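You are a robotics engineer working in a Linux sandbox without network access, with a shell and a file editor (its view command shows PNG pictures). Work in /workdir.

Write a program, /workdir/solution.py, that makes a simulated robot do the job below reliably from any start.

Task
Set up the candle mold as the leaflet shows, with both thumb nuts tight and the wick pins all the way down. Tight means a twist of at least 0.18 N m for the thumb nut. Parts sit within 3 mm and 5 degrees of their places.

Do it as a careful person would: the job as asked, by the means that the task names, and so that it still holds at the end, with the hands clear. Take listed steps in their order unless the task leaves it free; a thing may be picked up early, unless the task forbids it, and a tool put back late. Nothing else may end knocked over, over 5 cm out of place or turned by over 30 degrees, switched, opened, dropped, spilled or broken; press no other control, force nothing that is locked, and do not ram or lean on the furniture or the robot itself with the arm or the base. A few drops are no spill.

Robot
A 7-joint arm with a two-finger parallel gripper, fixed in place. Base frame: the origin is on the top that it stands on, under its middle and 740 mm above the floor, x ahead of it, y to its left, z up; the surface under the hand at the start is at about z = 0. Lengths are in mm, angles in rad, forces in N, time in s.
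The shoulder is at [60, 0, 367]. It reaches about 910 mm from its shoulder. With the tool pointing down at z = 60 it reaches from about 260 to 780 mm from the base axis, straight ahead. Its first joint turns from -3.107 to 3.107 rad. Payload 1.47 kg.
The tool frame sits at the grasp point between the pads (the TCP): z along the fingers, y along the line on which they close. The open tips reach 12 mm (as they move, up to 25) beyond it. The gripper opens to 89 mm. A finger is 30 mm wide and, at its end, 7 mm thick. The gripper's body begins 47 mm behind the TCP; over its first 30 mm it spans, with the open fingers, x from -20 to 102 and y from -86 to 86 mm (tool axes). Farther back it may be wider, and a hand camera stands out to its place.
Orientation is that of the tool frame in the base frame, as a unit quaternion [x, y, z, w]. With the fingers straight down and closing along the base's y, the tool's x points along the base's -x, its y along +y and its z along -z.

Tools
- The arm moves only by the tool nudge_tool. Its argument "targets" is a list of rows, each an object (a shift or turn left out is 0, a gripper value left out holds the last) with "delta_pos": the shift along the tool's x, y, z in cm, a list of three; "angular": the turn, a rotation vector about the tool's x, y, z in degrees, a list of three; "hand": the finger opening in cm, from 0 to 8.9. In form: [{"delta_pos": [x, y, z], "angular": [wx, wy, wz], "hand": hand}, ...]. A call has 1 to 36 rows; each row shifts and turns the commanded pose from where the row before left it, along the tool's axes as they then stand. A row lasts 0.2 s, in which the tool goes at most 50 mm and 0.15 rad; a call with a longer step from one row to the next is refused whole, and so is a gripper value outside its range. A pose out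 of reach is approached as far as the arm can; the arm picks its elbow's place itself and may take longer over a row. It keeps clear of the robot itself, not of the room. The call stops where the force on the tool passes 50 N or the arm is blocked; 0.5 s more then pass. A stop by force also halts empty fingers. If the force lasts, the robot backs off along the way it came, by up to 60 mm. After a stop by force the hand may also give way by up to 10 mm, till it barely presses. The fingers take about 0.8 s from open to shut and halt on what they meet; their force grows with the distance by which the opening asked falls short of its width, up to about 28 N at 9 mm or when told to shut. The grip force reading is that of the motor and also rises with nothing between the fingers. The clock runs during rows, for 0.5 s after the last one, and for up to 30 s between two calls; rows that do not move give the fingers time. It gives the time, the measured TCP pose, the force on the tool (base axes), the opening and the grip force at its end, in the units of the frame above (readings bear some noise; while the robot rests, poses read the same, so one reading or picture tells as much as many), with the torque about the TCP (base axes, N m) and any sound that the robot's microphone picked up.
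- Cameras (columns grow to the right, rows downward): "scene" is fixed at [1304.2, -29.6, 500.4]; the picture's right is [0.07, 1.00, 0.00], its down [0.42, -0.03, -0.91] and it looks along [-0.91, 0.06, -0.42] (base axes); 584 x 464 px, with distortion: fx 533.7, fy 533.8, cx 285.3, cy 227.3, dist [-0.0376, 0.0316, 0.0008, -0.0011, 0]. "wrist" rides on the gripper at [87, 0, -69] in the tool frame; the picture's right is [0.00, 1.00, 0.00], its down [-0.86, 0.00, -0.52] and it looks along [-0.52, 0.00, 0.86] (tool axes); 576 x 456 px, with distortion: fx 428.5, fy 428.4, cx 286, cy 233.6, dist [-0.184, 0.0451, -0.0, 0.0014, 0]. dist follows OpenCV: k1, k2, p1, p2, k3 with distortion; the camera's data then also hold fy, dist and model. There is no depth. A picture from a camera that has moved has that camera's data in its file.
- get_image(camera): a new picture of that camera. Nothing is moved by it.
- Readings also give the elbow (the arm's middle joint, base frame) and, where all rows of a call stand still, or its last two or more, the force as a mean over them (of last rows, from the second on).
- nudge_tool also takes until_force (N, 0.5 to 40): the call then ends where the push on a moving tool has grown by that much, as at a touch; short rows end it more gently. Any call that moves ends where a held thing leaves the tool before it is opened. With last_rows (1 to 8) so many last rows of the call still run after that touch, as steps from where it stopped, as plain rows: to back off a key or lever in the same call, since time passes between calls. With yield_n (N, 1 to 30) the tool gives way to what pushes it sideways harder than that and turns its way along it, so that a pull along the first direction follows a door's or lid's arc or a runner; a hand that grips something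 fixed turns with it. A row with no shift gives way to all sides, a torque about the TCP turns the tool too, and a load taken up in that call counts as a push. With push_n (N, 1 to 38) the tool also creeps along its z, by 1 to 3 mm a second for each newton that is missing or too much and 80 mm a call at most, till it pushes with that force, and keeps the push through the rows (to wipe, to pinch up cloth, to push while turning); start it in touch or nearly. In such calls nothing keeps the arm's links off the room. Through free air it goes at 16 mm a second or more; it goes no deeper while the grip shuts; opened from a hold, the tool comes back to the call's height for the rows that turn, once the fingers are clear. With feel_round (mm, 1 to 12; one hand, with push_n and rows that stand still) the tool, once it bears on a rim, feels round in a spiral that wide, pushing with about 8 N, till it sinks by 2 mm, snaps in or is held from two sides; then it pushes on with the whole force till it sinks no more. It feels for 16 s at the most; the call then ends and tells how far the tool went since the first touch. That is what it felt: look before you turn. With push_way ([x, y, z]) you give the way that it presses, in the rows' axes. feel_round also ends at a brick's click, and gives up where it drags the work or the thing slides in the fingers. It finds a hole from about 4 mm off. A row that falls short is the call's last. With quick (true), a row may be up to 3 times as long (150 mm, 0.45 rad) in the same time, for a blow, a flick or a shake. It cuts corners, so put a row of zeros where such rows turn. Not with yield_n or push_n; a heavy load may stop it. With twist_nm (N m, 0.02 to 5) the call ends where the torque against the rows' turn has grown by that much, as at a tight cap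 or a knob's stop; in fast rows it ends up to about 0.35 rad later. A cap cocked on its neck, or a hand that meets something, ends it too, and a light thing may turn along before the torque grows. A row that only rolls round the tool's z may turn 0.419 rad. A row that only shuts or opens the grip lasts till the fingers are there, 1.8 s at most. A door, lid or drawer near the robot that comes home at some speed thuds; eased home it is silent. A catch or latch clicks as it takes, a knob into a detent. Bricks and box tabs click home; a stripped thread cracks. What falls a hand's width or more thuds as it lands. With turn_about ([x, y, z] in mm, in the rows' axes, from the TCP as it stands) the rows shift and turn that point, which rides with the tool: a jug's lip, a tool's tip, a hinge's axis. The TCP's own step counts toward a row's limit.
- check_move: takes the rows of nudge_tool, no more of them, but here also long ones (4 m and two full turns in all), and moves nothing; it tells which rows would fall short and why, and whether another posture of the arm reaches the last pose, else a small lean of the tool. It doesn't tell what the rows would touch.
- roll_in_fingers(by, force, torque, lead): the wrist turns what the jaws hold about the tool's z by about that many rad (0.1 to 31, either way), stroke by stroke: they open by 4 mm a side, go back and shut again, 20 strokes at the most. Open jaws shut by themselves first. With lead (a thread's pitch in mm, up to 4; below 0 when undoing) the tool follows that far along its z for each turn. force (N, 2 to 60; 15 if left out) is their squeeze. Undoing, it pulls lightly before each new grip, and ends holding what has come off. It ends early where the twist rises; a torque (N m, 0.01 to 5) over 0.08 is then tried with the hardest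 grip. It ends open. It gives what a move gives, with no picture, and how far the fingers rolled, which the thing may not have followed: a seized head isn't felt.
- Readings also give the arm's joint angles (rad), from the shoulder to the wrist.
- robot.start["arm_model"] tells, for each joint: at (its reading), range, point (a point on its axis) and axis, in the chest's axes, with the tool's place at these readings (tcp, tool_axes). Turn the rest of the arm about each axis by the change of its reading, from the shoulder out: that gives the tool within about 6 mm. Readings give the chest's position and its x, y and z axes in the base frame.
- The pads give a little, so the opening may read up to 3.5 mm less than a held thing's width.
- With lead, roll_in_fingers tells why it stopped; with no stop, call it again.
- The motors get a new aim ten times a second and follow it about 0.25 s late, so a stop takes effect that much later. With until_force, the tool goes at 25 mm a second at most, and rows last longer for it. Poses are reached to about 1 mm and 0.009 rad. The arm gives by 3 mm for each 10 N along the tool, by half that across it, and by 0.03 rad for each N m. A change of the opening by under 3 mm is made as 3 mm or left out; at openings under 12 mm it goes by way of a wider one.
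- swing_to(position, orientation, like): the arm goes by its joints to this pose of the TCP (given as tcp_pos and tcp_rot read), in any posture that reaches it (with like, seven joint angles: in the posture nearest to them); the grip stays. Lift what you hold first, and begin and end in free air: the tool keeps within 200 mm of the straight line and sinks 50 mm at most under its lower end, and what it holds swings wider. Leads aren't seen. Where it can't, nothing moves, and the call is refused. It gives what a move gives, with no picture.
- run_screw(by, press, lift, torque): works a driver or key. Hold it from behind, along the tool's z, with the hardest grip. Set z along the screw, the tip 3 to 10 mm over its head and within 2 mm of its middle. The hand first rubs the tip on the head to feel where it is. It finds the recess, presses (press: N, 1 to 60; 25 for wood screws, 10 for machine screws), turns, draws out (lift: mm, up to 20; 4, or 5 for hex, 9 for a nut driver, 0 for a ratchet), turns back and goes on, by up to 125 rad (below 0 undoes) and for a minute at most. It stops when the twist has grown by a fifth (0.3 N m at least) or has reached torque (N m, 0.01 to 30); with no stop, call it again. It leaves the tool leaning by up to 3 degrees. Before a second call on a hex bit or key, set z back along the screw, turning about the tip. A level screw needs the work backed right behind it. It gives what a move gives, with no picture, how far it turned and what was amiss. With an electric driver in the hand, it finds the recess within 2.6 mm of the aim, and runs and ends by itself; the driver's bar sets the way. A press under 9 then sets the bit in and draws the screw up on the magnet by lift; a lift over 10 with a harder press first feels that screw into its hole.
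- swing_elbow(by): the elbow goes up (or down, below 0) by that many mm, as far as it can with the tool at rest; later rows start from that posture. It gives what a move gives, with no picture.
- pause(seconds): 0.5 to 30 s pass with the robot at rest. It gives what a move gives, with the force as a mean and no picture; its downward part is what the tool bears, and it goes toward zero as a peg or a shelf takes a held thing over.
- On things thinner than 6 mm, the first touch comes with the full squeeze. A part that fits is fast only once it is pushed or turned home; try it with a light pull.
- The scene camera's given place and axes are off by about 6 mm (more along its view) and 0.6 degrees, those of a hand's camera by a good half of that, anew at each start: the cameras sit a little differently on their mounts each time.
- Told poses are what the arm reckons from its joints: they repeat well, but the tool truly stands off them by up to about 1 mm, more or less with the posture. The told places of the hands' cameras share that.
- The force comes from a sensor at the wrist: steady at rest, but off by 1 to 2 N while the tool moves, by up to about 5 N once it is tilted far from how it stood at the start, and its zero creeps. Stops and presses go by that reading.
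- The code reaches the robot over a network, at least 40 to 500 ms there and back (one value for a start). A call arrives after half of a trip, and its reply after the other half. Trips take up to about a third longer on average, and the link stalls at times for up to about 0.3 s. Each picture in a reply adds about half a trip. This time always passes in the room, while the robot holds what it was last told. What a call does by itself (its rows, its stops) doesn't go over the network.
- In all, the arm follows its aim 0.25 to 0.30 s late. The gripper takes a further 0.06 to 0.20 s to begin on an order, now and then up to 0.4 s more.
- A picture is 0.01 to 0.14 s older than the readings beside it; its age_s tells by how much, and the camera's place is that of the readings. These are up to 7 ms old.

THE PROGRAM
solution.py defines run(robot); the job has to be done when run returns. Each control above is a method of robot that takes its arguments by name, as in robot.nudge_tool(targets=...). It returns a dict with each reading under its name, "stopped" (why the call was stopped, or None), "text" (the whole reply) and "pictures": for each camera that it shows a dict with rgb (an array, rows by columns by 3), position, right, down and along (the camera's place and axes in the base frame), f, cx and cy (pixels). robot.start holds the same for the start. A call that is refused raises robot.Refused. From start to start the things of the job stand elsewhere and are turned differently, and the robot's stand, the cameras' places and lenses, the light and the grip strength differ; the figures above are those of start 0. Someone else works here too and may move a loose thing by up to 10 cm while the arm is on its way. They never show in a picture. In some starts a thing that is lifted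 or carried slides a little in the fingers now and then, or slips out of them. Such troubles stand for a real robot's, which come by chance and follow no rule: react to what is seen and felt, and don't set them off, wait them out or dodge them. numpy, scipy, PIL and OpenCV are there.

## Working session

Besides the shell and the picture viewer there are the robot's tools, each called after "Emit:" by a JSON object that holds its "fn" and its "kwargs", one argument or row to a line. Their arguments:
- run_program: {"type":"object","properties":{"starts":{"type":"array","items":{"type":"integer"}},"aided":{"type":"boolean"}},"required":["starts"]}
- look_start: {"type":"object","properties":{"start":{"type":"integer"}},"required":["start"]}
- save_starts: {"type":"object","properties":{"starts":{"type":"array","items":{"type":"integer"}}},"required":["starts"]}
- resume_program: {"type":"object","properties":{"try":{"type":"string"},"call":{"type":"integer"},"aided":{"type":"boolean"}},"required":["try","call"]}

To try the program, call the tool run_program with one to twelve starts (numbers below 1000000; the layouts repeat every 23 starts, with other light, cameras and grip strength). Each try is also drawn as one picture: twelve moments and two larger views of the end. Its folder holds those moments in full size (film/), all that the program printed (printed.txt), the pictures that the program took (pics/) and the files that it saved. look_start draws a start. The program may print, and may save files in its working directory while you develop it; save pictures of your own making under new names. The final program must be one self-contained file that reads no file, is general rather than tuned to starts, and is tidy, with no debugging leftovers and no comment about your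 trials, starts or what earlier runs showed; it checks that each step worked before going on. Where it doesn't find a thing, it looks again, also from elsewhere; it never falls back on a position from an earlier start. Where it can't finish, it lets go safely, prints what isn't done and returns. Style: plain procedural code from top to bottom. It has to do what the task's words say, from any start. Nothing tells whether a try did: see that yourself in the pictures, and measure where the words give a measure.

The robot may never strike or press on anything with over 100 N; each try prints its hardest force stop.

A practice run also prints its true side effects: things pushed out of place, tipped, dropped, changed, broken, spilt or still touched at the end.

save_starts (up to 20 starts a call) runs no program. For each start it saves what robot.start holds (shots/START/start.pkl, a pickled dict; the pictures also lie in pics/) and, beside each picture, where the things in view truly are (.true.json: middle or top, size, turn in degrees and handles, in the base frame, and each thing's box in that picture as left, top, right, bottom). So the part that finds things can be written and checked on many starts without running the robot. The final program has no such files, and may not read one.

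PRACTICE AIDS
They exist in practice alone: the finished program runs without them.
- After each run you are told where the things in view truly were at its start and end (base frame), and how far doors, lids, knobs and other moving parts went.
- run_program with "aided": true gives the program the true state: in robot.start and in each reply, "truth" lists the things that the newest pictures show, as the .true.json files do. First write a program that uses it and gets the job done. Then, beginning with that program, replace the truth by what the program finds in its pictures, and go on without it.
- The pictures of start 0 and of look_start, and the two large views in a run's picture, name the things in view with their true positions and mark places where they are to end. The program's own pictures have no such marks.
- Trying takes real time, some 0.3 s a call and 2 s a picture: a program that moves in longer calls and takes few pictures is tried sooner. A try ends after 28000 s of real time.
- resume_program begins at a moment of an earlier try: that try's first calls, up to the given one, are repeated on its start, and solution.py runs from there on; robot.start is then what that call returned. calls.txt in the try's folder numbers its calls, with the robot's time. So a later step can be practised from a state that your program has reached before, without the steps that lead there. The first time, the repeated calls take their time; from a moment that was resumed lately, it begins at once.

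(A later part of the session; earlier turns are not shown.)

```bash
cd /workdir && cat src/d_world.py
```

```text
# ---------------------------------------------------------------- what stands where

def fit_mold(views, guess):
    """The mold's pose and the hand camera's mounting error that together explain all views.

    Also returns the share of the mold's outline that fits.
    """
    slack = np.array([50, 50, 0.5, 3, 3, 3, 0.006, 0.006, 0.006])
    scaled = np.zeros(9)

    def unpack(scaled):
        values = scaled * slack
        error = frame(values[3:6], values[6:])
        return guess @ level(*values[:2], 0, values[2]), error, [dict(view, pose=view["told"] @ error) for view in views]

    for reach in (32, 24, 12, 6, 3, 2):
        mold, error, moved = unpack(scaled)
        edges = [find_edges(view, "mold", mold, reach) for view in moved]
        found = np.concatenate([edge[3] for edge in edges])
        if found.sum() < 60:
            return mold, error, 0.0

        def errors(scaled):
            mold, _, moved = unpack(scaled)
            return np.concatenate([misfit(view, mold, edge) for view, edge in zip(moved, edges)])

        scaled = least_squares(lambda trial: np.r_[softened(errors(trial)[found], reach / 3), 2 * trial],
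                               scaled, method="lm", xtol=1e-5, ftol=1e-5).x
    return *unpack(scaled)[:2], np.mean(found & (abs(errors(scaled)) < 1.2))


def find_mold(job):
    """Finds the mold, and learns from views all round it how the hand camera really sits."""
    hints = guess_mold(make_view(job["robot"].start["pictures"]["scene"]), (300, 150), 750)
    spots = [pose[:3, 3] for pose in hints]
    spots += [spot_at(angle, 500) for angle in (0, 0.7, 1.4, -0.7, -1.4)]
    for spot in spots:
        views = [look_at(job, spot, 440)]
        for guess in guess_mold(views[0], spot, 350):
            middle = raised(guess, STUD_TOP + 16)[:3, 3]
            poses = [hand_pose(middle, bearing(middle) - roll) for roll in (-2.35, -0.8, 0.8, 2.35)]
            travel(job, poses[0])
            views.append(photograph(job))
            for pose in poses[1:]:
                move(job, [pose], rest=4)
                views.append(photograph(job))
            mold, error, fitting = max((fit_mold(views, pose) for pose in (guess, guess @ level(0, 0, 0, np.pi))),
                                       key=lambda result: result[2])
            trace("mold", mold[:2, 3], np.degrees(heading(mold)), error[:3, 3], turn_of(error) * 1000, fitting)
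            if fitting > 0.6:
                job["mold"], job["camera error"] = mold, error
                return [dict(view, pose=view["told"] @ error) for view in views]
    raise RuntimeError("the mold was not found")


def same_thing(kind, pose, other_kind, other):
    return (kind == other_kind or kind in TUBES and other_kind in TUBES) and apart(pose, other) < 1.8 * HALF[kind]


def behind_leaflet(job, pose):
    if job["leaflet"] is None:
        return False
    first, second = job["leaflet"]
    return np.cross(first - pose[:3, 3], first - second)[2] < 0


def sightings_of(job, kind, views, centre, reach):
    """What the views show of a kind where it can stand: not behind the leaflet, and pins only in their block."""
    found = [sighting for view in views for sighting in find_standing(view, kind, centre, reach, 0.0)]
    if kind == "pin" and len(job["block"]) == 3:
        found = [sighting for sighting in found if any(apart(sighting[2], hole) < 12 for hole in job["block"])]
    astray = any(part["kind"] == kind and not part["placed"] and (part["pose"] is None or part["pose"][2, 3] > 25)
                 for part in job["parts"])
    for floor, half_width in FLOORS.get(kind, ()) if astray and job["block"] else ():
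        found += [sighting for view in views for sighting in find_standing(view, kind, job["mold"][:2, 3], 150, floor)
                  if (abs(between(job["mold"], sighting[2])[:2, 3]) < (PLATE[0], half_width)).all()]
    return [sighting for sighting in found if not behind_leaflet(job, sighting[2])]


def update_parts(job, views, centre, reach):
    """Matches the loose parts with what the views show round the centre; returns those that were seen."""
    loose = [part for part in job["parts"] if not part["placed"] and part is not job["held"]]
    sightings = [sighting for kind in SIDES if any(part["kind"] == kind for part in loose)
                 for sighting in sightings_of(job, kind, views, centre, reach)]
    things = [(part["kind"], part["pose"]) for part in job["parts"] if part["placed"]]
    seen, strays = [], []
    for _, kind, pose in sorted(sightings, key=lambda sighting: -sighting[0]):
        if any(same_thing(kind, pose, *thing) for thing in things):
            continue
        things.append((kind, pose))
        known = [part for part in loose if part["kind"] == kind and part["pose"] is not None
                 and upright(part["pose"]) and apart(part["pose"], pose) < 12]
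        if known:
            known[0]["pose"] = turned_like(kind, pose, known[0]["pose"])
            seen.append(known[0]["name"])
        else:
            strays.append((kind, pose))
    for kind, pose in strays:
        unseen = [part for part in loose if part["kind"] == kind and part["name"] not in seen
                  and (part["pose"] is None or apart(part["pose"], pose) < 130)]
        if unseen:
            part = min(unseen, key=lambda part: 130 if part["pose"] is None else apart(part["pose"], pose))
            part["pose"] = pose
            seen.append(part["name"])
            trace("  found", part["name"], pose[:2, 3], np.degrees(heading(pose)))
    return seen


def look_closely(job, part, middle):
    """Notes how the part lies near this spot, if close views from two sides show it there."""
    kind, part["pose"] = part["kind"], None
    points = obstacles(job, part)
    rolls = [roll for roll in (-1.2, 1.2, 0.0, -2.4, 2.4)
             if clearance(viewpoint(middle, 270, roll), hand_boxes(89), points) > 12]
    set_opening(job, 89)
    views = []
    for roll in rolls[:3]:
        views.append(look_at(job, middle, 270, roll))
        ways = [way for other in views[:-1] for way in find_lying([other, views[-1]], kind, middle, 45, LIFTS, 1)]
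        quality, pose = max(ways, key=lambda way: way[0], default=(0.0, None))
        trace("  close look", len(views), part["name"], middle, quality, *([] if pose is None else [middle_of(kind, pose), pose[:3, 2]]))
        if quality > MIN_FIT_LYING[kind]:
            part["pose"] = pose
            return


def look_for_fallen(job, part, views):
    """Takes a close look wherever the views hint at the part lying on its side."""
    kind = part["kind"]
    hints = [way for view in views for way in find_lying([view], kind, job["mold"][:2, 3], 480, [0], 4)]
    seen = [middle_of(other["kind"], other["pose"]) for other in job["parts"]
            if other["pose"] is not None and other["kind"] != "bridge"]
    looks = 0
    for quality, pose in sorted(hints, key=lambda way: -way[0]):
        middle = middle_of(kind, pose)
        if quality < 0.55 or looks == 4 or part["pose"] is not None:
            return
        if not behind_leaflet(job, pose) and all(np.linalg.norm((middle - other)[:2]) > 22 for other in seen):
            trace("  hint", part["name"], middle, quality)
            seen.append(middle)
            looks += 1
            look_closely(job, part, middle * (1, 1, 0) + (0, 0, HALF[kind]))


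def survey(job, wanted, views=()):
    """Looks over the bench round the mold, and again from other sides while a wanted part is missing."""
    set_opening(job, 89)
    rounds = [([(-180, -140), (-180, 90), (180, 90), (180, -140)], 0.0),
              ([(330, 80), (330, -130), (0, -260), (-330, -130), (-330, 80), (0, 110)], 0.0),
              ([(-200, 100), (200, 100), (200, -160), (-200, -160)], 1.2),
              ([(-200, -160), (200, -160), (200, 100), (-200, 100)], -1.2)]
    for spots, roll in rounds:
        views = [*views, *(look_at(job, carry(job["mold"], (x, y, 0)), 470 if roll else 440, roll) for x, y in spots)]
        if job["leaflet"] is None:
            job["leaflet"] = find_leaflet(views, job["mold"])
        update_parts(job, views, job["mold"][:2, 3], 480)
        for part in wanted:
            if part["pose"] is None and part["kind"] in PATCH and (job["block"] or roll):
                look_for_fallen(job, part, views)
        if all(part["pose"] is not None for part in wanted):
            break
        views = []
    if not job["block"]:
        job["block"] = [part["pose"] for part in wanted
                        if part["kind"] == "pin" and part["pose"] is not None and upright(part["pose"])]


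# ---------------------------------------------------------------- planning a grip

def walls(pose, outline):
    """Points on the upright walls from an outline down to the bench."""
    corners = carry(pose, outline)
    rim = np.vstack([np.linspace(first, second, 1 + int(np.linalg.norm(second - first) / 5), endpoint=False)
                     for first, second in zip(corners, np.roll(corners, -1, axis=0))])
    return np.vstack([rim - (0, 0, down) for down in np.arange(0, rim[:, 2].max(), 7)])


def bounds(kind, pose):
    """A level outline round the part, at the height of its highest point."""
    corners = carry(pose, corners_of(kind))
    hull = cv2.convexHull(corners[:, :2].astype(np.float32))[:, 0]
    return np.c_[hull, np.full(len(hull), corners[:, 2].max())]


def obstacles(job, left_out):
    """Points on everything that the hand has to keep clear of, but for one part."""
    mold = job["mold"]
    points = [walls(np.eye(4), STAND), walls(mold, rectangle(*PLATE)), walls(mold, rectangle(166, 11, 6))]
    points += [walls(mold, ring(0, 3.5, STUD_TOP, x, 6)) for x in STUDS]
    points += [walls(mold, ring(0, 26, PLUG_TOP, x, 12)) for x in TUBES.values()]
    points += [walls(pose, ring(0, 32, BLOCK_TOP - PIN_TOP_IN_BLOCK, steps=16)) for pose in job["block"]]
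    points += [walls(np.eye(4), bounds(part["kind"], part["pose"])) for part in job["parts"]
               if part is not left_out and part["pose"] is not None]
    if job["leaflet"] is not None:
        first, second = job["leaflet"]
        along = (second - first) / np.linalg.norm(second - first)
        back = np.cross((0, 0, 1), along)
        foot = np.linspace(first - 30 * along, second + 30 * along, 50) - 5 * back
        points += [foot + z * (0.42 * back + (0, 0, 1)) for z in range(0, 280, 10)]
    return np.vstack(points)


def clearance(tool, boxes, points):
    local = carry(np.linalg.inv(tool), points).astype(np.float32)
    local = local[(abs(local[:, :2] - (30, 0)) < (105, 95)).all(axis=1)]
    gaps = np.maximum(np.maximum(boxes[:, None, 0] - local, local - boxes[:, None, 1]), 0)
    return np.sqrt((gaps ** 2).sum(axis=2).min(initial=400))


def lifted_clear(kind, pose):
    """The part's pose once it is high enough to pass over everything on the bench."""
    return no_lower(pose, CLEAR_HEIGHT + HEIGHT[kind])


def wrist_clearance(tool, points):
    """The room round the wrist, which hangs low behind a tool that is tilted far."""
    along, outward = tool[:3, 2], spot_at(bearing(tool[:3, 3]), 1.0) - SHOULDER * (1, 1, 0)
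    aside = outward - along * (outward @ along)
    wrist = tool[:3, 3] - WRIST_BEHIND * along - WRIST_ASIDE * aside / np.linalg.norm(aside)
    return np.linalg.norm(points - wrist, axis=1).min() - WRIST_RADIUS


def awkwardness(kind, pose, grip, points):
    """How awkward it is to grip or release the part at this pose; infinite where it can't be done."""
    tool = pose @ grip
    roll, tilt = abs(wrist_roll(tool)), tilt_of(tool)
    outward, steep = np.sin(tilt) * np.cos(roll), max(0, tilt - 0.6)
    if abs(tool[2, 1]) > 0.3 or not -0.8 < tilt < 1.22 or outward > 0.73 or roll > (2.2 if steep else 2.85):
        return np.inf
    stretches = [stretch(step @ grip) for step in np.linspace(pose, lifted_clear(kind, pose), 4)]
    near, far, width = min(stretches), max(stretches), width_in(kind, grip)
    if far > FULL_STRETCH - 4 or near < 172 or width + PLAY[kind] > 89:
        return np.inf
    boxes = np.vstack([hand_boxes(width)[:2], hand_boxes(width + PLAY[kind])])
    heights = tool[2, 3] + (boxes * tool[2, :3]).min(axis=1).sum(axis=1)
    room = min(clearance(tool, boxes, points), heights[6:].min() - 3, wrist_clearance(tool, points) if steep else 20)
    if room < 1.5 or heights.min() < -5:
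        return np.inf
    return (0.3 * max(0, 10 - room) + 0.3 * max(0, -heights.min()) + 0.05 * max(0, far - 625)
            + 0.03 * max(0, 230 - near) + 0.15 * roll + max(0, roll - 2.2) + 4 * steep * (1 + abs(outward)))


def grip_on(kind, tilt, offset):
    """The tool's pose in the frame of the part that it grips."""
    pad = GRIP_DEPTH[kind] / 2
    middle = -GRIP_DEPTH[kind] + pad * np.cos(tilt) + 15 * abs(np.sin(tilt))
    return hand_pose((offset, 0, middle), 0, tilt) @ frame((0, 0, pad - finger_reach(2 * HALF[kind])))


def grip_on_fallen(kind, pose, turn, tilt, lean=0.0):
    """A grip on a part that lies or stands on its head, with the pads' lowest corner just off the bench.

    Unturned, the hand closes across the part with its camera towards the part's top.
    """
    middle = middle_of(kind, pose)
    room = middle[2] - 1.3 - (HALF[kind] + PLAY[kind] / 2 + 7) * abs(np.sin(lean))
    depth = min(FALLEN_DEPTH[kind], room)
    shift = np.clip(15 - (room - depth * np.cos(tilt)) / (abs(np.sin(tilt)) + 1e-6), -4, 12) * np.sign(tilt)
    facing = turn + (np.arctan2(pose[1, 2], pose[0, 2]) if lying(pose) else 0.0)
    grip = between(pose, hand_pose(middle, facing, tilt) @ frame(turn=(lean, 0, 0)))
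    return grip @ frame((shift, 0, depth - finger_reach(width_in(kind, grip))))


def grips_for(part, fitting):
    """Grips on the part with their costs: for fitting it to the mold, or else for just moving it."""
    kind, pose = part["kind"], part["pose"]
    if not upright(pose):
        ways = [(turn, tilt, 0.0) for turn in (0, np.pi) for tilt in FALLEN_TILTS]
        if kind == "pin":
            ways += [(turn, 0.0, lean) for turn in (0, np.pi) for lean in (-0.25, 0.25)]
        elif lying(pose):
            ways += [(turn, tilt, 0.0) for turn in (-np.pi / 2, np.pi / 2) for tilt in FALLEN_TILTS]
        return [(abs(tilt) + abs(np.sin(turn)) + 12 * abs(lean), grip_on_fallen(kind, pose, turn, tilt, lean))
                for turn, tilt, lean in ways if kind == "pin" or not fitting]
    tilts = {"nut": TILTS[:1], "bridge": TILTS[:3]}.get(kind, TILTS) if fitting else TILTS
    offsets = (0, 40, -40, 80, -80, 120, -120) if kind == "bridge" and not fitting else (0,)
    return [(3 * abs(tilt) + abs(offset) / 30, grip_on(kind, tilt, offset)) for tilt in tilts for offset in offsets]


def easiest(job, part, poses, grip, points):
    """Of the poses and those in which the part stands the same, the least awkward in this grip, after its cost."""
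    ways = [(awkwardness(part["kind"], turned, grip, points), turned)
            for pose in poses for turned in alike(part["kind"], pose)
            if not any((abs(turned @ grip - tool) < (0.2, 0.2, 0.2, 15)).all() for tool in job["barred"])]
    return min(ways, key=lambda way: way[0], default=(np.inf, None))


def plan_grip(job, part, goals, grips):
    """The least awkward way to take the part to one of the goals: its pose, the grip and the goal, or None."""
    points = obstacles(job, part)
    best, plan = np.inf, None
    for cost, grip in grips:
        if cost < best:
            taking, pose = easiest(job, part, [part["pose"]], grip, points)
            leaving, goal = easiest(job, part, goals if cost + taking < best else [], grip, points)
            if cost + taking + leaving < best:
                best, plan = cost + taking + leaving, (pose, grip, goal)
    trace("  plan", part["name"], best, *([] if plan is None else ["tilt", tilt_of(plan[0] @ plan[1]), tilt_of(plan[2] @ plan[1]), "at", plan[1][:3, 3], "rolls", wrist_roll(plan[0] @ plan[1]), wrist_roll(plan[2] @ plan[1])]))
    return plan


def free_places(job, part):
    """Roomy places in easy reach where the part could stand for a while."""
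    kind, points = part["kind"], obstacles(job, part)[::3, :2]
    near = job["tool"] if part["pose"] is None else part["pose"]
    long = BRIDGE_HALF_LENGTH - 25 if kind == "bridge" else 0
    places = []
    for x, y, yaw in itertools.product(range(-250, 301, 25), range(-270, 131, 25), (0, 0.5, -0.5, np.pi / 2) if long else (0,)):
        pose = job["mold"] @ level(x, y, HEIGHT[kind], yaw)
        if 330 < distance_out(pose[:3, 3]) < 600 and not behind_leaflet(job, pose):
            local = abs((points - pose[:2, 3]) @ pose[:2, :2]) - (long, 0)
            room = np.linalg.norm(np.maximum(local, 0), axis=1).min()
            if room > HALF[kind] + 25:
                places.append((apart(pose, near) / 15 + abs(y) / 15 - min(room, 90), len(places), pose))
    chosen = []
    for *_, pose in sorted(places):
        if len(chosen) < 4 and all(apart(pose, other) > 45 for other in chosen):
            chosen.append(pose)
    return chosen


def resting_poses(job, part):
    """The ways to put the part down, in lists from the most to the least wanted.

    These are: upright, lying so that it can be stood up from there, and on its head.
    """
    kind, places, points = part["kind"], free_places(job, part), obstacles(job, part)
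    if kind == "bridge":
        return [places]
    yaws = np.arange(0, 6, np.pi / 8)
    lain = [laid(kind, (*place[:2, 3], HALF[kind]), yaw) for place in places for yaw in yaws]
    lain = [pose for pose in lain if awkwardness(kind, pose, grip_on_fallen(kind, pose, 0, FALLEN_TILTS[0]), points) < 1.2]
    if kind == "pin":
        return [lain]
    standing = [place @ level(0, 0, 0, yaw) for place in places for yaw in yaws[:3 if SIDES[kind] else 1]]
    over = [turned_over(kind, pose) for pose in standing]
    return [standing + over, lain] if kind in TUBES else [standing, lain, over]
```

```bash
cd /workdir && cat src/e_steps.py
```

```text
# ---------------------------------------------------------------- taking and putting down

def carrying_height(job):
    """The height of the TCP at which the held part passes over everything on the bench."""
    return CLEAR_HEIGHT + max(25, HEIGHT[job["held"]["kind"]] + np.linalg.inv(job["in hand"])[2, 3])


def tool_for(job, goal):
    return goal @ np.linalg.inv(job["in hand"])


def held_above(job, goal):
    return (job["tool"] @ job["in hand"])[2, 3] - goal[2, 3]


def holding(job):
    return 0.8 * job["width"] - 2 < job["opening"] < job["width"] + 2.5


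def hover_over(job, part, grip):
    """Brings the open hand over the part, and tells whether things there stand as they were last seen."""
    planned = part["pose"]
    before = [(other, other["pose"]) for other in job["parts"] if other["pose"] is not None]
    job["barred"].append(planned @ grip)
    travel(job, lifted_clear(part["kind"], planned) @ grip, opening=89)
    if not reachable(job, planned @ grip):
        return False
    job["barred"].pop()
    if not upright(planned):
        return True
    if part["name"] not in update_parts(job, [photograph(job)], planned[:2, 3], 150):
        if part["name"] not in update_parts(job, [look_at(job, planned[:3, 3], 400)], planned[:2, 3], 200):
            part["pose"] = None
        return False
    trace("  seen", between(planned, part["pose"])[:3, 3], turn_of(between(planned, part["pose"])))
    return (all(apart(other["pose"], pose) < 6 for other, pose in before)
            and np.linalg.norm(turn_of(between(planned, part["pose"]))) < 0.1)


def find_flats(job, part, grip):
    """Grips a nut anew till the pads lie on two of its eight flats: on its corners it rolls when it is turned."""
    first, points = part["pose"], obstacles(job, part)
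    off = np.pi / 8 - np.arccos(min(1.0, job["opening"] / (2 * HALF["nut"] - 0.1)))
    for turn in (off, -off):
        pose = first @ level(0, 0, 0, turn)
        if job["opening"] > NUT_ON_FLATS and awkwardness("nut", pose, grip, points) < np.inf:
            trace("  regrip", job["opening"], turn)
            set_opening(job, NUT_OPENING)
            move(job, [pose @ grip], rest=1)
            set_opening(job, 0)
            part["pose"] = pose


def seen_in_fingers(job, part):
    """The pose of a part that was gripped from above; a nut may turn out to stand on its head."""
    kind, view = part["kind"], photograph(job)
    guesses = [part["pose"]] + [turned_over(kind, part["pose"])] * (kind == "nut")
    pose, fitting, _ = max((fit_part([view], kind, guess, GRIPPED, (12, 6, 3, 2)) for guess in guesses), key=lambda fit: fit[1])
    trace("  gripped", job["opening"], "moved", between(part["pose"], pose)[:3, 3], "fit", fitting)
    if fitting < 0.5:
        raise RuntimeError(f"the {part['name']} does not sit well in the fingers")
    return pose


def close_on(job, part, grip):
    """Goes down round the part as it was last seen, grips it, notes how it sits in the fingers and lifts it."""
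    kind, pose = part["kind"], part["pose"]
    grasp, job["width"] = pose @ grip, width_in(kind, grip)
    if not upright(pose):
        part["pose"] = None
    move(job, [lifted_clear(kind, pose) @ grip], opening=job["width"] + PLAY[kind])
    if feel_way(job, grasp[2, 3] - job["aim"][2, 3], 5) and job["tool"][2, 3] > grasp[2, 3] + 2:
        job["barred"].append(grasp)
        raise RuntimeError(f"the hand met something on its way to the {part['name']}")
    move(job, [no_lower(grasp, job["aim"][2, 3] + bool(job["reply"]["stopped"]))], rest=1)
    set_opening(job, 0)
    if not holding(job):
        raise RuntimeError(f"the fingers did not close on the {part['name']}")
    if upright(pose):
        if kind == "nut" and grasp[2, 2] < -0.999:
            find_flats(job, part, grip)
        job["in hand"] = between(job["tool"], seen_in_fingers(job, part))
    else:
        job["in hand"] = between(raised(grasp, job["tool"][2, 3] - grasp[2, 3]), pose)
        trace("  gripped fallen", job["opening"], job["tool"][:3, 3] - grasp[:3, 3], job["reply"]["joint angles"])
    job["held"] = part
    move(job, [raised(job["aim"], 45 if kind == "pin" else 20)], 8)
    move(job, [no_lower(job["aim"], carrying_height(job))])


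def held_from_above(job):
    return job["in hand"][2, 2] < -0.8


def pick_up(job, part, goal):
    """Lifts the part in a grip that suits the goal and returns the goal, turned to suit the grip.

    A part that can't be gripped that way as it stands or lies is first put down in a better way.
    Without a goal that is all that is done. A pin that lay is let go a little short of its goal.
    """
    kind = part["kind"]
    for _ in range(10):
        if job["reply"]["time_s"] > PATIENCE:
            break
        if part["pose"] is not None and lying(part["pose"]):
            look_closely(job, part, middle_of(kind, part["pose"]))
        if part["pose"] is None:
            survey(job, [part])
        if part["pose"] is None:
            raise RuntimeError(f"the {part['name']} was not found")
        plan = goal is not None and plan_grip(job, part, [raised(goal, 15 * lying(part["pose"]))], grips_for(part, True))
        direct = bool(plan)
        for places in [] if plan else resting_poses(job, part):
            plan = plan or plan_grip(job, part, places, grips_for(part, False))
        if not plan:
            part["pose"] = None
            raise RuntimeError(f"there is no room to grip the {part['name']}")
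        part["pose"], grip, target = plan
        if not hover_over(job, part, grip):
            continue
        close_on(job, part, grip)
        if direct and (kind != "nut" or held_from_above(job) and job["opening"] <= NUT_ON_FLATS):
            return target
        put_down(job)
        if goal is None:
            return None
    raise RuntimeError(f"the {part['name']} could not be picked up")


def check_hold(job):
    """Makes sure that the part is still held, and notes it if it has slid in the fingers."""
    kind = job["held"]["kind"]
    if not holding(job):
        raise RuntimeError(f"the {job['held']['name']} slipped out of the fingers")
    if not held_from_above(job):
        return
    view, expected = photograph(job), job["tool"] @ job["in hand"]
    unmoved = fit_part([view], kind, expected, GRIPPED / 10, (3, 2))[1]
    trace("  in hand", unmoved)
    if unmoved < 0.65:
        pose, fitting, _ = max((fit_part([view], kind, raised(expected, -drop), SLID, (12, 6, 3, 2))
                                for drop in np.arange(-3, GRIP_DEPTH[kind], 3)), key=lambda fit: fit[1])
        trace("  slid?", between(expected, pose)[:3, 3], turn_of(between(expected, pose)) * 1000, fitting)
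        if fitting > max(0.5, unmoved + 0.15):
            job["in hand"] = between(job["tool"], pose)


def release(job):
    """Opens the fingers and takes the hand up."""
    part, job["held"] = job["held"], None
    part["pose"] = job["tool"] @ job["in hand"]
    set_opening(job, job["width"] + PLAY[part["kind"]])
    move(job, [raised(job["aim"], GRIP_DEPTH[part["kind"]])], 10)
    move(job, [no_lower(job["aim"], CLEAR_HEIGHT + 30)], rest=4)


def put_down(job):
    """Sets the held part on the bench where there is room, upright if the grip allows it."""
    part, grip = job["held"], np.linalg.inv(job["in hand"])
    points = obstacles(job, part)
    ways = [easiest(job, part, places, grip, points) for places in resting_poses(job, part)]
    place = next((place for cost, place in ways if cost < np.inf), None)
    if place is None:
        raise RuntimeError(f"there is no room to put the {part['name']} down")
    job["barred"].append(place @ grip)
    travel(job, raised(place @ grip, 110), carrying_height(job))
    check_hold(job)
    move(job, [raised(tool_for(job, place), 110)])
    touched = feel_way(job, -98, 4) or feel_way(job, -18, 4, 1.0)
    check_hold(job)
    trace("  put down", touched, held_above(job, place), "tilt", tilt_of(job["tool"]), "roll", wrist_roll(job["tool"]), "at", place[:3, 3], place[:3, 2], job["reply"]["joint angles"])
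    if not touched or held_above(job, place) > 14:
        raise RuntimeError(f"the {part['name']} could not be put down")
    job["barred"].pop()
    release(job)
    either_end = part["kind"] in TUBES and place[2, 2] < -0.8
    part["pose"] = turned_over(part["kind"], place) if either_end else place


def recover(job):
    """Gets the hand clear and empty after something has gone wrong."""
    part = job["held"]
    if part is not None and not holding(job):
        job["held"], part["pose"] = None, None
    if job["held"] is None:
        set_opening(job, min(job["opening"] + 12, 89))
        move(job, [no_lower(job["aim"], CLEAR_HEIGHT + 30)], 15)
    else:
        move(job, [no_lower(job["aim"], carrying_height(job))], 15)
        if part["kind"] == "pin" and part["pose"] is not None:
            thread_pin(job, part["pose"], BLOCK_TOP)
            release(job)
        else:
            put_down(job)


def let_go(job):
    """Lowers what is still held till it rests on something, and opens the fingers."""
    if job["held"] is not None:
        feel_way(job, 5 - job["aim"][2, 3], 4)
        release(job)


# ---------------------------------------------------------------- tubes and bridge

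def confirm(job, part, goal, view):
    """Tells whether the view shows the part at its goal, and notes that."""
    pose, fitting, shown = fit_part([view], part["kind"], goal, CLOSE_BY, (6, 3, 2))
    trace("  confirm", part["name"], between(goal, pose)[:3, 3], np.degrees(heading(between(goal, pose))), "fit", fitting, shown)
    part["placed"] = bool(fitting > MIN_FIT[part["kind"]] - 0.1 and shown > 0.4
                          and np.linalg.norm(pose[:3, 3] - goal[:3, 3]) < 3)
    if part["placed"]:
        part["pose"] = raised(turned_like(part["kind"], pose, goal), goal[2, 3] - pose[2, 3])
    return part["placed"]


def fit_over(job, goal, entry, points, tolerance, force):
    """Lowers the held part onto its seat. It first meets the mold at entry above the goal;
    the points, in its own frame, are those that have to find their way."""
    travel(job, raised(tool_for(job, goal), entry + 20), carrying_height(job))
    check_hold(job)
    for x, y in SEARCH:
        above = raised(tool_for(job, goal @ level(2.5 * tolerance * x, 2.5 * tolerance * y, 0)), entry + 5)
        settle(job, above, carry(job["in hand"], points), tolerance)
        feel_way(job, -10, 5, 1.0) or feel_way(job, -entry, force, 2.0)
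        check_hold(job)
        trace("  seat", x, y, held_above(job, goal), job["reply"]["ft_force"])
        if held_above(job, goal) < 2.5:
            return
        move(job, [raised(job["aim"], entry + 5 - held_above(job, goal))], 4)
    raise RuntimeError(f"the {job['held']['name']} did not go onto its place")


def tube_place(job, kind):
    return job["mold"] @ level(TUBES[kind], 0, PLATE[2] + HEIGHT[kind])


def make_room(job, bridge):
    """Lays the bridge aside if the tubes, once they stand, would leave no room to grip it."""
    parts = [dict(part, pose=tube_place(job, part["kind"])) if part["kind"] in TUBES else part for part in job["parts"]]
    if bridge["pose"] is not None and not plan_grip(dict(job, parts=parts), bridge,
                                                    [job["mold"] @ level(0, 0, BRIDGE_TOP)], grips_for(bridge, True)):
        pick_up(job, bridge, None)


def seat(job, part, goal, entry, points, tolerance, force):
    if part["pose"] is None and confirm(job, part, goal, look_at(job, goal[:3, 3], 260)):
        return
    goal = pick_up(job, part, goal)
    fit_over(job, goal, entry, points, tolerance, force)
    release(job)
    if not confirm(job, part, goal, photograph(job)):
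        part["pose"] = None
        raise RuntimeError(f"the {part['name']} does not sit in its place")


def seat_tube(job, part):
    kind = part["kind"]
    seat(job, part, tube_place(job, kind), PLUG_TOP - PLATE[2], [(0, 0, -HEIGHT[kind])], 0.6, 8)


def seat_bridge(job, part):
    seat(job, part, job["mold"] @ level(0, 0, BRIDGE_TOP), STUD_TOP - BRIDGE_TOP + HEIGHT["bridge"],
         [(x, 0, -HEIGHT["bridge"]) for x in STUDS], 0.45, 12)


# ---------------------------------------------------------------- thumb nuts

def catch_thread(job, goal):
    """Sets the held nut on its stud and turns it, till a light pull no longer lifts it off."""
    entry = STUD_TOP - BRIDGE_TOP
    goal = goal @ level(0, 0, 0, wrist_roll(tool_for(job, goal)) + FIRST_TURN / 2)
    height = carrying_height(job)
    for x, y in SEARCH[:7]:
        travel(job, raised(tool_for(job, goal), entry + 14), height)
        check_hold(job)
        if job["opening"] > NUT_ON_FLATS + 0.3 or job["in hand"][2, 2] > -0.9985:
            raise RuntimeError(f"the {job['held']['name']} sits askew in the fingers")
        centre, height = job["in hand"][:3, 3] * (1, 1, 0), 0
        settle(job, raised(tool_for(job, goal @ level(2 * x, 2 * y, 0)), entry + 2.5), [centre], 0.6)
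        rows = [{}] * 7 + [{"angular": [0, 0, np.degrees(FIRST_TURN / 10)]}] * 10 + [{}]
        reply = note(job, job["robot"].nudge_tool(targets=rows, turn_about=centre.tolist(), push_n=4))
        job["aim"] = job["tool"]
        trace("  nut turned", between(goal, job["tool"] @ job["in hand"])[:3, 3], reply["ft_force"], reply["stopped"])
        pulled = feel_way(job, 14, 11, 1.0)
        trace("  nut pulled", pulled, held_above(job, goal), job["reply"]["ft_force"])
        if pulled and holding(job) and held_above(job, goal) < entry:
            return
    raise RuntimeError(f"the {job['held']['name']} did not catch the thread")


def nut_on_stud(job, part, pose, view):
    """Tells whether the view shows the nut on its stud, and notes how high it stands."""
    found, fitting, _ = fit_part([view], "nut", pose, ON_STUD, (16, 8, 4, 2))
    trace("  nut at", between(pose, found)[:2, 3], found[2, 3] - BRIDGE_TOP - HEIGHT["nut"], fitting)
    part["placed"] = bool(fitting > 0.65 and apart(found, pose) < 4.5)
    part["pose"] = raised(pose, found[2, 3] - pose[2, 3]) if part["placed"] else None
    return part["placed"]


def start_nut(job, part, x):
    goal = job["mold"] @ level(x, 0, BRIDGE_TOP + HEIGHT["nut"])
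    started, part["to go"] = raised(goal, NUT_TRAVEL), NUT_RUN
    if part["pose"] is None and nut_on_stud(job, part, started, look_at(job, goal[:3, 3], 220)):
        return
    catch_thread(job, raised(pick_up(job, part, started), -NUT_TRAVEL))
    started[:2, 3] = (job["tool"] @ job["in hand"])[:2, 3]
    release(job)
    if not nut_on_stud(job, part, started, photograph(job)):
        raise RuntimeError(f"the {part['name']} does not sit on its stud")


def roll_nut(job, part, by):
    """Turns the nut between the fingers by so much, or till it is tight; returns the twist that ended it, or 0."""
    left = part["to go"] - by
    for _ in range(6):
        reply = note(job, job["robot"].roll_in_fingers(by=float(min(part["to go"] - left, 31)), torque=TWIST, lead=PITCH))
        job["aim"] = job["tool"]
        part["to go"] -= reply["fingers rolled"]
        trace("  rolled", reply["fingers rolled"], reply["strokes"], reply["stopped"], job["tool"][:3, 3], reply["time_s"])
        if reply["stopped"]:
            slipping = re.search(r"at about ([0-9.]+) N m", reply["stopped"])
            if not slipping and "twist" not in reply["stopped"]:
                raise RuntimeError(f"the {part['name']} could not be turned: {reply['stopped']}")
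            return float(slipping[1]) if slipping else TWIST
        if part["to go"] < left + 0.5:
            break
    return 0.0


def turn_nut(job, part, by):
    """Turns a nut on its stud by so much at most, looks at it, and tells whether it is down and tight."""
    pose, before = part["pose"], part["to go"]
    grasp = hand_pose(pose[:3, 3] + (0, 0, 13.5), bearing(pose[:3, 3]))
    travel(job, raised(grasp, 22), opening=NUT_OPENING)
    if feel_way(job, -22, 5):
        raise RuntimeError(f"the hand met something on its way to the {part['name']}")
    twist = roll_nut(job, part, by)
    set_opening(job, NUT_OPENING)
    move(job, [raised(job["aim"], 22)], 8, rest=3)
    expected = no_lower(raised(pose, (part["to go"] - before) * PITCH / (2 * np.pi)), BRIDGE_TOP + HEIGHT["nut"])
    if not nut_on_stud(job, part, expected, photograph(job)):
        part["pose"] = expected
        raise RuntimeError(f"the {part['name']} does not sit on its stud")
    return twist > TIGHT and part["pose"][2, 3] < BRIDGE_TOP + HEIGHT["nut"] + 1.8


def tighten_nuts(job, first, second):
    """A nut that bears down alone levers the bridge's other end up, so both are brought close to it first."""
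    for part, short in ((first, 6.0), (second, 2.5)):
        if part["to go"] > short + 1:
            turn_nut(job, part, part["to go"] - short)
    tight = 0
    for part in (first, second) * 5:
        before = part["to go"]
        if not turn_nut(job, part, 40):
            tight = 0
        elif before - part["to go"] > 1.5:
            tight = 1
        else:
            tight += 1
        if tight == 3:
            return
    raise RuntimeError("the nuts do not come tight on the bridge")


# ---------------------------------------------------------------- wick pins

def thread_pin(job, goal, face):
    """Feels with the held pin's tip for the hole in a face at that height, and lets the pin down to the goal.

    A pin may lean between the pads, so the search runs mostly along them.
    """
    entry = face + HEIGHT["pin"] - goal[2, 3]
    travel(job, raised(tool_for(job, goal), entry + 20), carrying_height(job))
    for x, y in PIN_SEARCH:
        check_hold(job)
        tool = tool_for(job, goal @ level(x, y, 0))
        move(job, [raised(tool, job["aim"][2, 3] - tool[2, 3])], 8, rest=2)
        touched = feel_way(job, entry - 9 - held_above(job, goal), 3, 1.5)
        trace("  peck", x, y, touched, held_above(job, goal) - entry)
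        if not touched:
            feel_towards(job, raised(tool_for(job, goal), -3), 8, 3.0)
            trace("  down", held_above(job, goal), job["reply"]["ft_force"])
            return
        move(job, [raised(job["aim"], 7)], 7)
    raise RuntimeError(f"the {job['held']['name']} did not find its hole")


def press_home(job, goal):
    """Presses on a pin's head with the finger tips and returns how far above the goal it stops."""
    home = hand_pose(goal[:3, 3] + (0, 0, finger_reach(0)), bearing(goal[:3, 3]))
    travel(job, raised(home, max(job["aim"][2, 3] - home[2, 3], 15)), opening=0)
    feel_way(job, home[2, 3] + 6 - job["aim"][2, 3], 6)
    feel_way(job, home[2, 3] - 6 - job["aim"][2, 3], 6, 1.0)
    height = job["tool"][2, 3] - home[2, 3]
    move(job, [raised(job["aim"], 30)], 15)
    trace("  pressed", height)
    return height


def seat_pin(job, part, x):
    goal = job["parts"][3]["pose"] @ level(x, 0, PIN_HEAD)
    if part["pose"] is not None or not confirm(job, part, goal, look_at(job, goal[:3, 3], 220)):
        thread_pin(job, pick_up(job, part, goal), BRIDGE_TOP)
        release(job)
        confirm(job, part, goal, photograph(job))
    part["placed"] = abs(press_home(job, goal)) < 2.5
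    part["pose"] = goal if part["placed"] else None
    if not part["placed"]:
        raise RuntimeError(f"the {part['name']} is not all the way down")
```

```bash
cd /workdir && cat src/c_motion.py src/y_run.py src/z_dev.py; cat exp/e4.py; cat dev/t23.py; cat dev/ed.py
```

```text
# ---------------------------------------------------------------- moving

def hand_pose(position, facing, tilt=0.0):
    """The tool pointing down with its camera on the side it faces; tilt swings the fingers that way."""
    return level(*position, facing) @ frame(turn=(np.pi, 0, 0)) @ frame(turn=(0, tilt, 0))


def bearing(position):
    return np.arctan2(position[1] - SHOULDER[1], position[0] - SHOULDER[0])


def distance_out(position):
    return np.hypot(position[0] - SHOULDER[0], position[1] - SHOULDER[1])


def spot_at(angle, distance, z=0.0):
    return np.array([SHOULDER[0] + distance * np.cos(angle), SHOULDER[1] + distance * np.sin(angle), z])


def wrist_roll(pose):
    """The last joint's angle, which is 0 with the camera on the side away from the robot."""
    return wrapped(bearing(pose[:3, 3]) - heading(pose) - np.pi)


def tilt_of(pose):
    return np.arctan2(pose[2, 0], -pose[2, 2])


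def no_lower(pose, height):
    return raised(pose, max(0.0, height - pose[2, 3]))


def stretch(pose):
    """How far the wrist is from the shoulder when the tool stands at this pose."""
    arm = carry(pose, (0, 0, -WRIST_BEHIND)) - SHOULDER
    along = arm @ pose[:3, 2]
    return np.hypot(along, np.sqrt(arm @ arm - along ** 2) - WRIST_ASIDE)


def rows_along(start, poses, pace):
    rows = []
    for goal in poses:
        shift, turn = goal[:3, 3] - start[:3, 3], turn_of(between(start, goal))
        turn_pace = 0.36 if np.linalg.norm(turn[:2]) < 1e-6 and np.linalg.norm(shift) < 1e-6 else 0.13
        count = int(np.ceil(max(np.linalg.norm(shift) / pace, np.linalg.norm(turn) / turn_pace) - 1e-6))
        for index in range(count):
            axes = (start @ frame(turn=turn * index / count))[:3, :3]
            rows.append({"delta_pos": (shift @ axes / count / 10).tolist(),
                         "angular": np.degrees(turn / count).tolist()})
        start = goal
    return rows


def note(job, reply):
    """Takes in a reply's readings."""
    job["tool"] = frame(reply["tcp_pos"], Rotation.from_quat(reply["tcp_rot"]).as_rotvec())
    job["opening"] = reply["grip_width"]
    job["reply"] = reply
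    return reply


def move(job, poses, pace=35.0, rest=0, opening=None):
    """Moves through free air by way of the poses, then rests for so many rows."""
    rows = rows_along(job["aim"], poses, pace) + [{}] * rest
    if opening is not None:
        rows.insert(0, {"hand": opening / 10})
    for first in range(0, len(rows), 36):
        reply = note(job, job["robot"].nudge_tool(targets=rows[first:first + 36]))
        if reply["stopped"]:
            job["aim"] = job["tool"]
            raise RuntimeError(f"a move was stopped: {reply['stopped']}")
    job["aim"] = poses[-1]
    if np.linalg.norm(job["tool"][:3, 3] - job["aim"][:3, 3]) > 12:
        job["aim"] = job["tool"]
        raise RuntimeError("the arm fell short of its aim")


def arc(start, goal):
    """Poses on a way round the robot from one pose to another that keeps the last joint within its range."""
    ends = [(bearing(pose[:3, 3]), distance_out(pose[:3, 3]), pose[2, 3], wrist_roll(pose), tilt_of(pose))
            for pose in (start, goal)]
    return [hand_pose(spot_at(angle, distance, z), angle - roll, tilt)
            for angle, distance, z, roll, tilt in np.linspace(*ends, 7)[1:-1]] + [goal]


def swing(job, goal):
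    """Goes to the goal by the joints, into the posture with the elbow straight up, or else along an arc."""
    like = [float(angle) for angle in (bearing(goal[:3, 3]), 0, 0, 2.2, 0, 0.9, wrist_roll(goal))]
    try:
        reply = note(job, job["robot"].swing_to(position=goal[:3, 3].tolist(), like=like,
                                                orientation=Rotation.from_matrix(goal[:3, :3]).as_quat().tolist()))
    except job["robot"].Refused:
        trace("  arc", tilt_of(job["aim"]), wrist_roll(job["aim"]), "to", tilt_of(goal), wrist_roll(goal), distance_out(goal[:3, 3]), stretch(goal))
        move(job, arc(job["aim"], goal))
        return
    job["aim"] = job["tool"] if reply["stopped"] else goal
    if reply["stopped"]:
        raise RuntimeError(f"a swing was stopped: {reply['stopped']}")


def travel(job, goal, height=CLEAR_HEIGHT + 30, opening=None):
    """Goes up to the height, over to the goal and down to it, and comes to rest there."""
    if job["aim"][2, 3] < height - 1:
        move(job, [no_lower(job["aim"], height)])
    swing(job, no_lower(goal, height))
    move(job, [goal], rest=3, opening=opening)


def reachable(job, goal):
    reply = job["robot"].check_move(targets=rows_along(job["aim"], [goal], 6)[:36] or [{}])
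    trace("  check", reply["text"][:150])
    return not reply.get("would fall short")


def feel_towards(job, goal, force, pace):
    """Moves straight towards the goal and tells whether a touch ended the move."""
    start, way = job["aim"], goal[:3, 3] - job["aim"][:3, 3]
    rows = rows_along(start, [goal], max(pace, np.linalg.norm(way) / 35))
    reply = note(job, job["robot"].nudge_tool(targets=rows or [{}], until_force=force))
    job["aim"] = goal
    if reply["stopped"]:
        job["aim"] = frame(way * np.dot(job["tool"][:3, 3] - start[:3, 3], way) / (way @ way + 1e-9)) @ start
    return bool(reply["stopped"])


def feel_way(job, by, force, pace=4.0):
    """Moves straight up by so much (down, below 0) and tells whether a touch ended the move."""
    return feel_towards(job, raised(job["aim"], by), force, pace)


def settle(job, goal, points, tolerance):
    """Comes at the goal anew until the points, which ride with the tool, stand over their places."""
    for attempt in range(16):
        move(job, [raised(goal, 4) @ frame(turn=(0, 0, 0.03)), goal], 8, rest=3)
        errors = (carry(job["tool"], points) - carry(goal, points))[:, :2]
        if np.linalg.norm(errors, axis=1).max() < tolerance * (1 + attempt / 12):
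            return
        error = between(goal, job["tool"])
        job["aim"] = goal @ frame(error[:3, 3] / 4, turn_of(error) / 4)


def set_opening(job, opening):
    note(job, job["robot"].nudge_tool(targets=[{"hand": opening / 10}]))


def photograph(job):
    view = make_view(job["robot"].get_image(camera="wrist")["pictures"]["wrist"])
    view["pose"] = view["told"] @ job["camera error"]
    view["tool"] = job["tool"]
    view["fingers"] = hand_boxes(job["opening"])[:8]
    return view


def viewpoint(point, distance, roll):
    """Where the tool stands to show the point: from straight above if it is far out, else with the tool upright."""
    tilt = 0.0 if roll else np.interp(distance_out(point), (350, 560), (0, CAMERA_SLANT))
    sight = np.array([-np.sin(CAMERA_SLANT), 0, np.cos(CAMERA_SLANT)])
    pose = hand_pose(point, bearing(point) - roll, tilt) @ frame(-distance * sight - CAMERA_PLACE)
    place = pose[:3, 3]
    pose[:3, 3] = spot_at(bearing(place), np.clip(distance_out(place), 290, 680 + 120 * tilt), place[2])
    return pose


def look_at(job, point, distance, roll=0.0):
    travel(job, viewpoint(point, distance, roll))
    return photograph(job)


def steps_of(job):
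    tubes, bridge, nuts, pins = job["parts"][:3], job["parts"][3], job["parts"][4:6], job["parts"][6:]
    steps = [("making room for the tubes", make_room, bridge)]
    steps += [(f"standing the {tube['name']} on its plug", seat_tube, tube) for tube in tubes]
    steps += [("laying the bridge over the studs", seat_bridge, bridge)]
    steps += [(f"starting the {nut['name']} on its stud", start_nut, nut, x) for nut, x in zip(nuts, STUDS)]
    steps += [("tightening the nuts", tighten_nuts, *nuts)]
    steps += [(f"pushing the {pin['name']} down", seat_pin, pin, x) for pin, x in zip(pins, TUBES.values())]
    return steps


def succeeds(job, step, *arguments):
    try:
        step(job, *arguments)
    except (RuntimeError, job["robot"].Refused) as trouble:
        print(f"Trouble: {trouble}")
        trace("!!", trouble)
        return False
    return True


def do_steps(job, first=0):
    steps = steps_of(job)
    for index in range(first, len(steps)):
        checkpoint(job, index)
        for _ in range(6):
            done = succeeds(job, *steps[index][1:])
            if done or not any(succeeds(job, recover) for _ in range(3)):
                break
        if not done:
            print("Not done: " + "; ".join(step[0] for step in steps[index:]))
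            return
    move(job, [raised(job["aim"], 60)])
    print("The mold is set up.")


def run(robot):
    names = [*TUBES, "bridge", "first nut", "second nut", "first pin", "second pin", "third pin"]
    parts = [{"name": name, "kind": name if name in SIDES else name.split()[1], "pose": None, "placed": False}
             for name in names]
    job = {"robot": robot, "camera error": np.eye(4), "parts": parts, "held": None, "leaflet": None,
           "block": [], "barred": []}
    note(job, robot.start)
    job["aim"] = job["tool"]
    angle = bearing(job["tool"][:3, 3])
    travel(job, hand_pose(spot_at(angle, 420, 380), angle), 380)
    survey(job, parts, find_mold(job))
    do_steps(job)


import pickle, time, base64
np.set_printoptions(suppress=True, precision=2, linewidth=200)
_log = []
_base = 0
_RESUME = None


def trace(*things):
    with open("trace.txt", "a") as file:
        print(f"[{_base + len(_log)}]", *[f"{t:.2f}" if isinstance(t, float) else t for t in things], file=file)


def checkpoint(job, name):
    state = {k: v for k, v in job.items() if k != "robot"}
    state["reply"] = {k: v for k, v in job["reply"].items() if k not in ("pictures", "truth")}
    call = _base + len(_log)
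    pickle.dump((call, name, state), open(f"job_{call}.pkl", "wb"))
    pickle.dump((job["mold"], job["camera error"]), open("cal.pkl", "wb"))
    trace("==", name, "t", job["reply"]["time_s"])


class _Spy:
    def __init__(self, robot):
        self._robot, self.start, self.Refused = robot, robot.start, robot.Refused

    def __getattr__(self, name):
        def call(**arguments):
            if len(_log) > 1000:
                raise KeyError("call budget")
            try:
                reply = getattr(self._robot, name)(**arguments)
            except self.Refused as refusal:
                _log.append(("refused " + name, arguments, {"text": str(refusal)}))
                raise
            slim = dict(reply)
            slim["pictures"] = {k: {a: b for a, b in v.items() if a != "rgb"} for k, v in reply.get("pictures", {}).items()}
            _log.append((name, arguments, slim))
            return reply
        return call


_run = run


def run(robot):
    global _base
    began = time.process_time()
    try:
        if _RESUME:
            _base, name, job = pickle.loads(base64.b64decode(_RESUME))
            job["robot"] = _Spy(robot)
            pickle.dump((job["mold"], job["camera error"]), open("cal.pkl", "wb"))
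            pickle.dump(job["reply"], open("first.pkl", "wb"))
            globals().get("_experiment", do_steps)(job, name)
        else:
            _run(_Spy(robot))
    except Exception:
        import traceback
        trace(traceback.format_exc())
        print("CRASH", traceback.format_exc().splitlines()[-1])
    finally:
        pickle.dump(_log, open("log.pkl", "wb"))
        print("cpu", round(time.process_time() - began), "calls", len(_log), "pictures", sum(c[0] == "get_image" for c in _log))


_travel, _rng, _events = travel, None, []
_CHANCE = {"round tube": 0.6, "square tube": 0.6, "hexagonal tube": 0.6, "bridge": 0.4, "nut": 0.6, "pin": 0.6}


def travel(job, goal, height=CLEAR_HEIGHT + 30, opening=None):
    global _rng
    part = job["held"]
    if _rng is None:
        _rng = np.random.default_rng(int(abs(job["tool"][:3, 3]).sum() * 10) + int(job["robot"].start["pictures"]["scene"]["f"] * 10))
    if part is not None and "tested" not in part:
        part["tested"] = True
        if _rng.random() < _CHANCE[part["kind"]]:
            rows = rows_along(job["aim"], arc(job["aim"], no_lower(goal, height)), 40)[:36]
            at = int(_rng.integers(len(rows)))
            rows[at]["hand"] = min(8.9, job["opening"] / 10 + 1.2)
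            note(job, job["robot"].nudge_tool(targets=(rows + [{}] * 4)[:at + 4][:36]))
            job["aim"] = job["tool"]
            job["robot"].pause(seconds=2)
            set_opening(job, 0)
            reply = job["robot"].get_image(camera="scene")
            trace("## dropped", part["name"], at, len(rows), [(t["centre"], t.get("tilt")) for t in reply.get("truth", []) if t["name"].split()[-1] == part["kind"].split()[-1] and (part["kind"] not in TUBES or t["name"][:3] == part["kind"][:3])])
            _events.append(part["name"])
            raise RuntimeError("test drop")
    _travel(job, goal, height, opening)


def tighten_nuts(job, *_):
    pass


def succeeds(job, step, *arguments):
    try:
        step(job, *arguments)
    except (RuntimeError, job["robot"].Refused) as trouble:
        trace("!!", trouble)
        return False
    return True


def do_steps(job, first=0):
    steps, failed = steps_of(job), []
    for index in range(first, len(steps)):
        checkpoint(job, index)
        for _ in range(4):
            done = succeeds(job, *steps[index][1:])
            if done or not any(succeeds(job, recover) for _ in range(3)):
                break
        if not done:
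            failed.append(steps[index][2]["name"])
            trace("## FAILED", failed[-1])
            succeeds(job, let_go)
            steps[index][2]["placed"] = True
            steps[index][2]["pose"] = level(2000, 2000, 100)
            if index <= 4:
                break
    print("dropped", len(_events), "failed", failed)
from lib import *
import lib, multiprocessing as mp
lib.trace=lambda *a:None
def job_at(run,step):
    for f in glob.glob(run+'/job_*.pkl'):
        c,n,j=pickle.load(open(f,'rb'))
        if n==step: return j
def chain(job,part,goal):
    kind=part['kind']; log=[]
    for n in range(6):
        plan=plan_grip(job,part,[raised(goal,15*lying(part['pose']))],grips_for(part,True))
        if plan: return log+['ok']
        for places in resting_poses(job,part):
            plan=plan or plan_grip(job,part,places,grips_for(part,False))
        if not plan: return log+['STUCK']
        place=plan[2]; part['pose']=turned_over(kind,place) if kind in TUBES and place[2,2]<-.8 else place
        log.append('L' if lying(place) else 'U' if upright(part['pose']) else 'I')
    return log+['LOOP']
def case(a):
    run,step,seed,inv=a; rng=np.random.default_rng(seed); job=job_at(run,step)
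    if job is None: return None
    st=steps_of(job)[step]; part=st[2]; kind=part['kind']
    if part['pose'] is None: return None
    goal=tube_place(job,kind) if kind in TUBES else job['mold']@level(st[3],0,116.6 if kind=='nut' else 122)
    pts=obstacles(job,part); 
    for _ in range(200):
        u=rng.random()**1.5; c=part['pose'][:2,3]*(1-u)+goal[:2,3]*u+rng.normal(0,45,2)
        pose=turned_over(kind,level(*c,15)) if inv else laid(kind,(*c,HALF[kind]),rng.uniform(0,6.28))
        hull=bounds(kind,pose)[:,:2].astype(np.float32); low=pts[pts[:,2]<(12 if kind=='pin' else 40)]; low=low[np.linalg.norm(low[:,:2]-c,axis=1)<120]
        m=abs(between(job['mold'],level(*c,0))[:2,3])
        if (m<(144,42)).all() or behind_leaflet(job,pose) or any(np.linalg.norm(c-b[:2,3])<32 for b in job['block']): continue
        if not any(cv2.pointPolygonTest(hull,(float(p[0]),float(p[1])),True)>0 for p in low): break
    part['pose']=pose; t=time.time(); r=chain(job,part,goal)
    return kind+(' inv' if inv else ''),''.join(r),distance_out(c),time.time()-t,a,between(job['mold'],pose)
if __name__=='__main__':
    runs=sorted(glob.glob('runs/020*'))+sorted(glob.glob('runs/018*'))[:8]
    A=[(r,s,k+7*s+100*i,inv) for i,r in enumerate(runs) for s,inv in ((1,0),(2,0),(3,0),(5,0),(6,1),(8,0),(9,0),(10,0)) for k in range(2) if len(sys.argv)<2 or str(s) in sys.argv[1:]]
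    R=[r for r in mp.Pool(os.cpu_count()).map(case,A) if r]
    import collections
    for k in sorted({r[0] for r in R}): print(k,collections.Counter(r[1] for r in R if r[0]==k).most_common(),'max cpu',round(max(r[3] for r in R if r[0]==k)))
    pickle.dump(R,open('/tmp/t23.pkl','wb'))
def sub(f,a,b,n=1):
    s=open(f).read(); assert s.count(a)>=1,(f,a); assert n!=1 or s.count(a)==1,(f,a,s.count(a)); open(f,'w').write(s.replace(a,b))
A,B,C,D,E,Y=['/workdir/src/'+x+'.py' for x in 'a_head b_vision c_motion d_world e_steps y_run'.split()]
```

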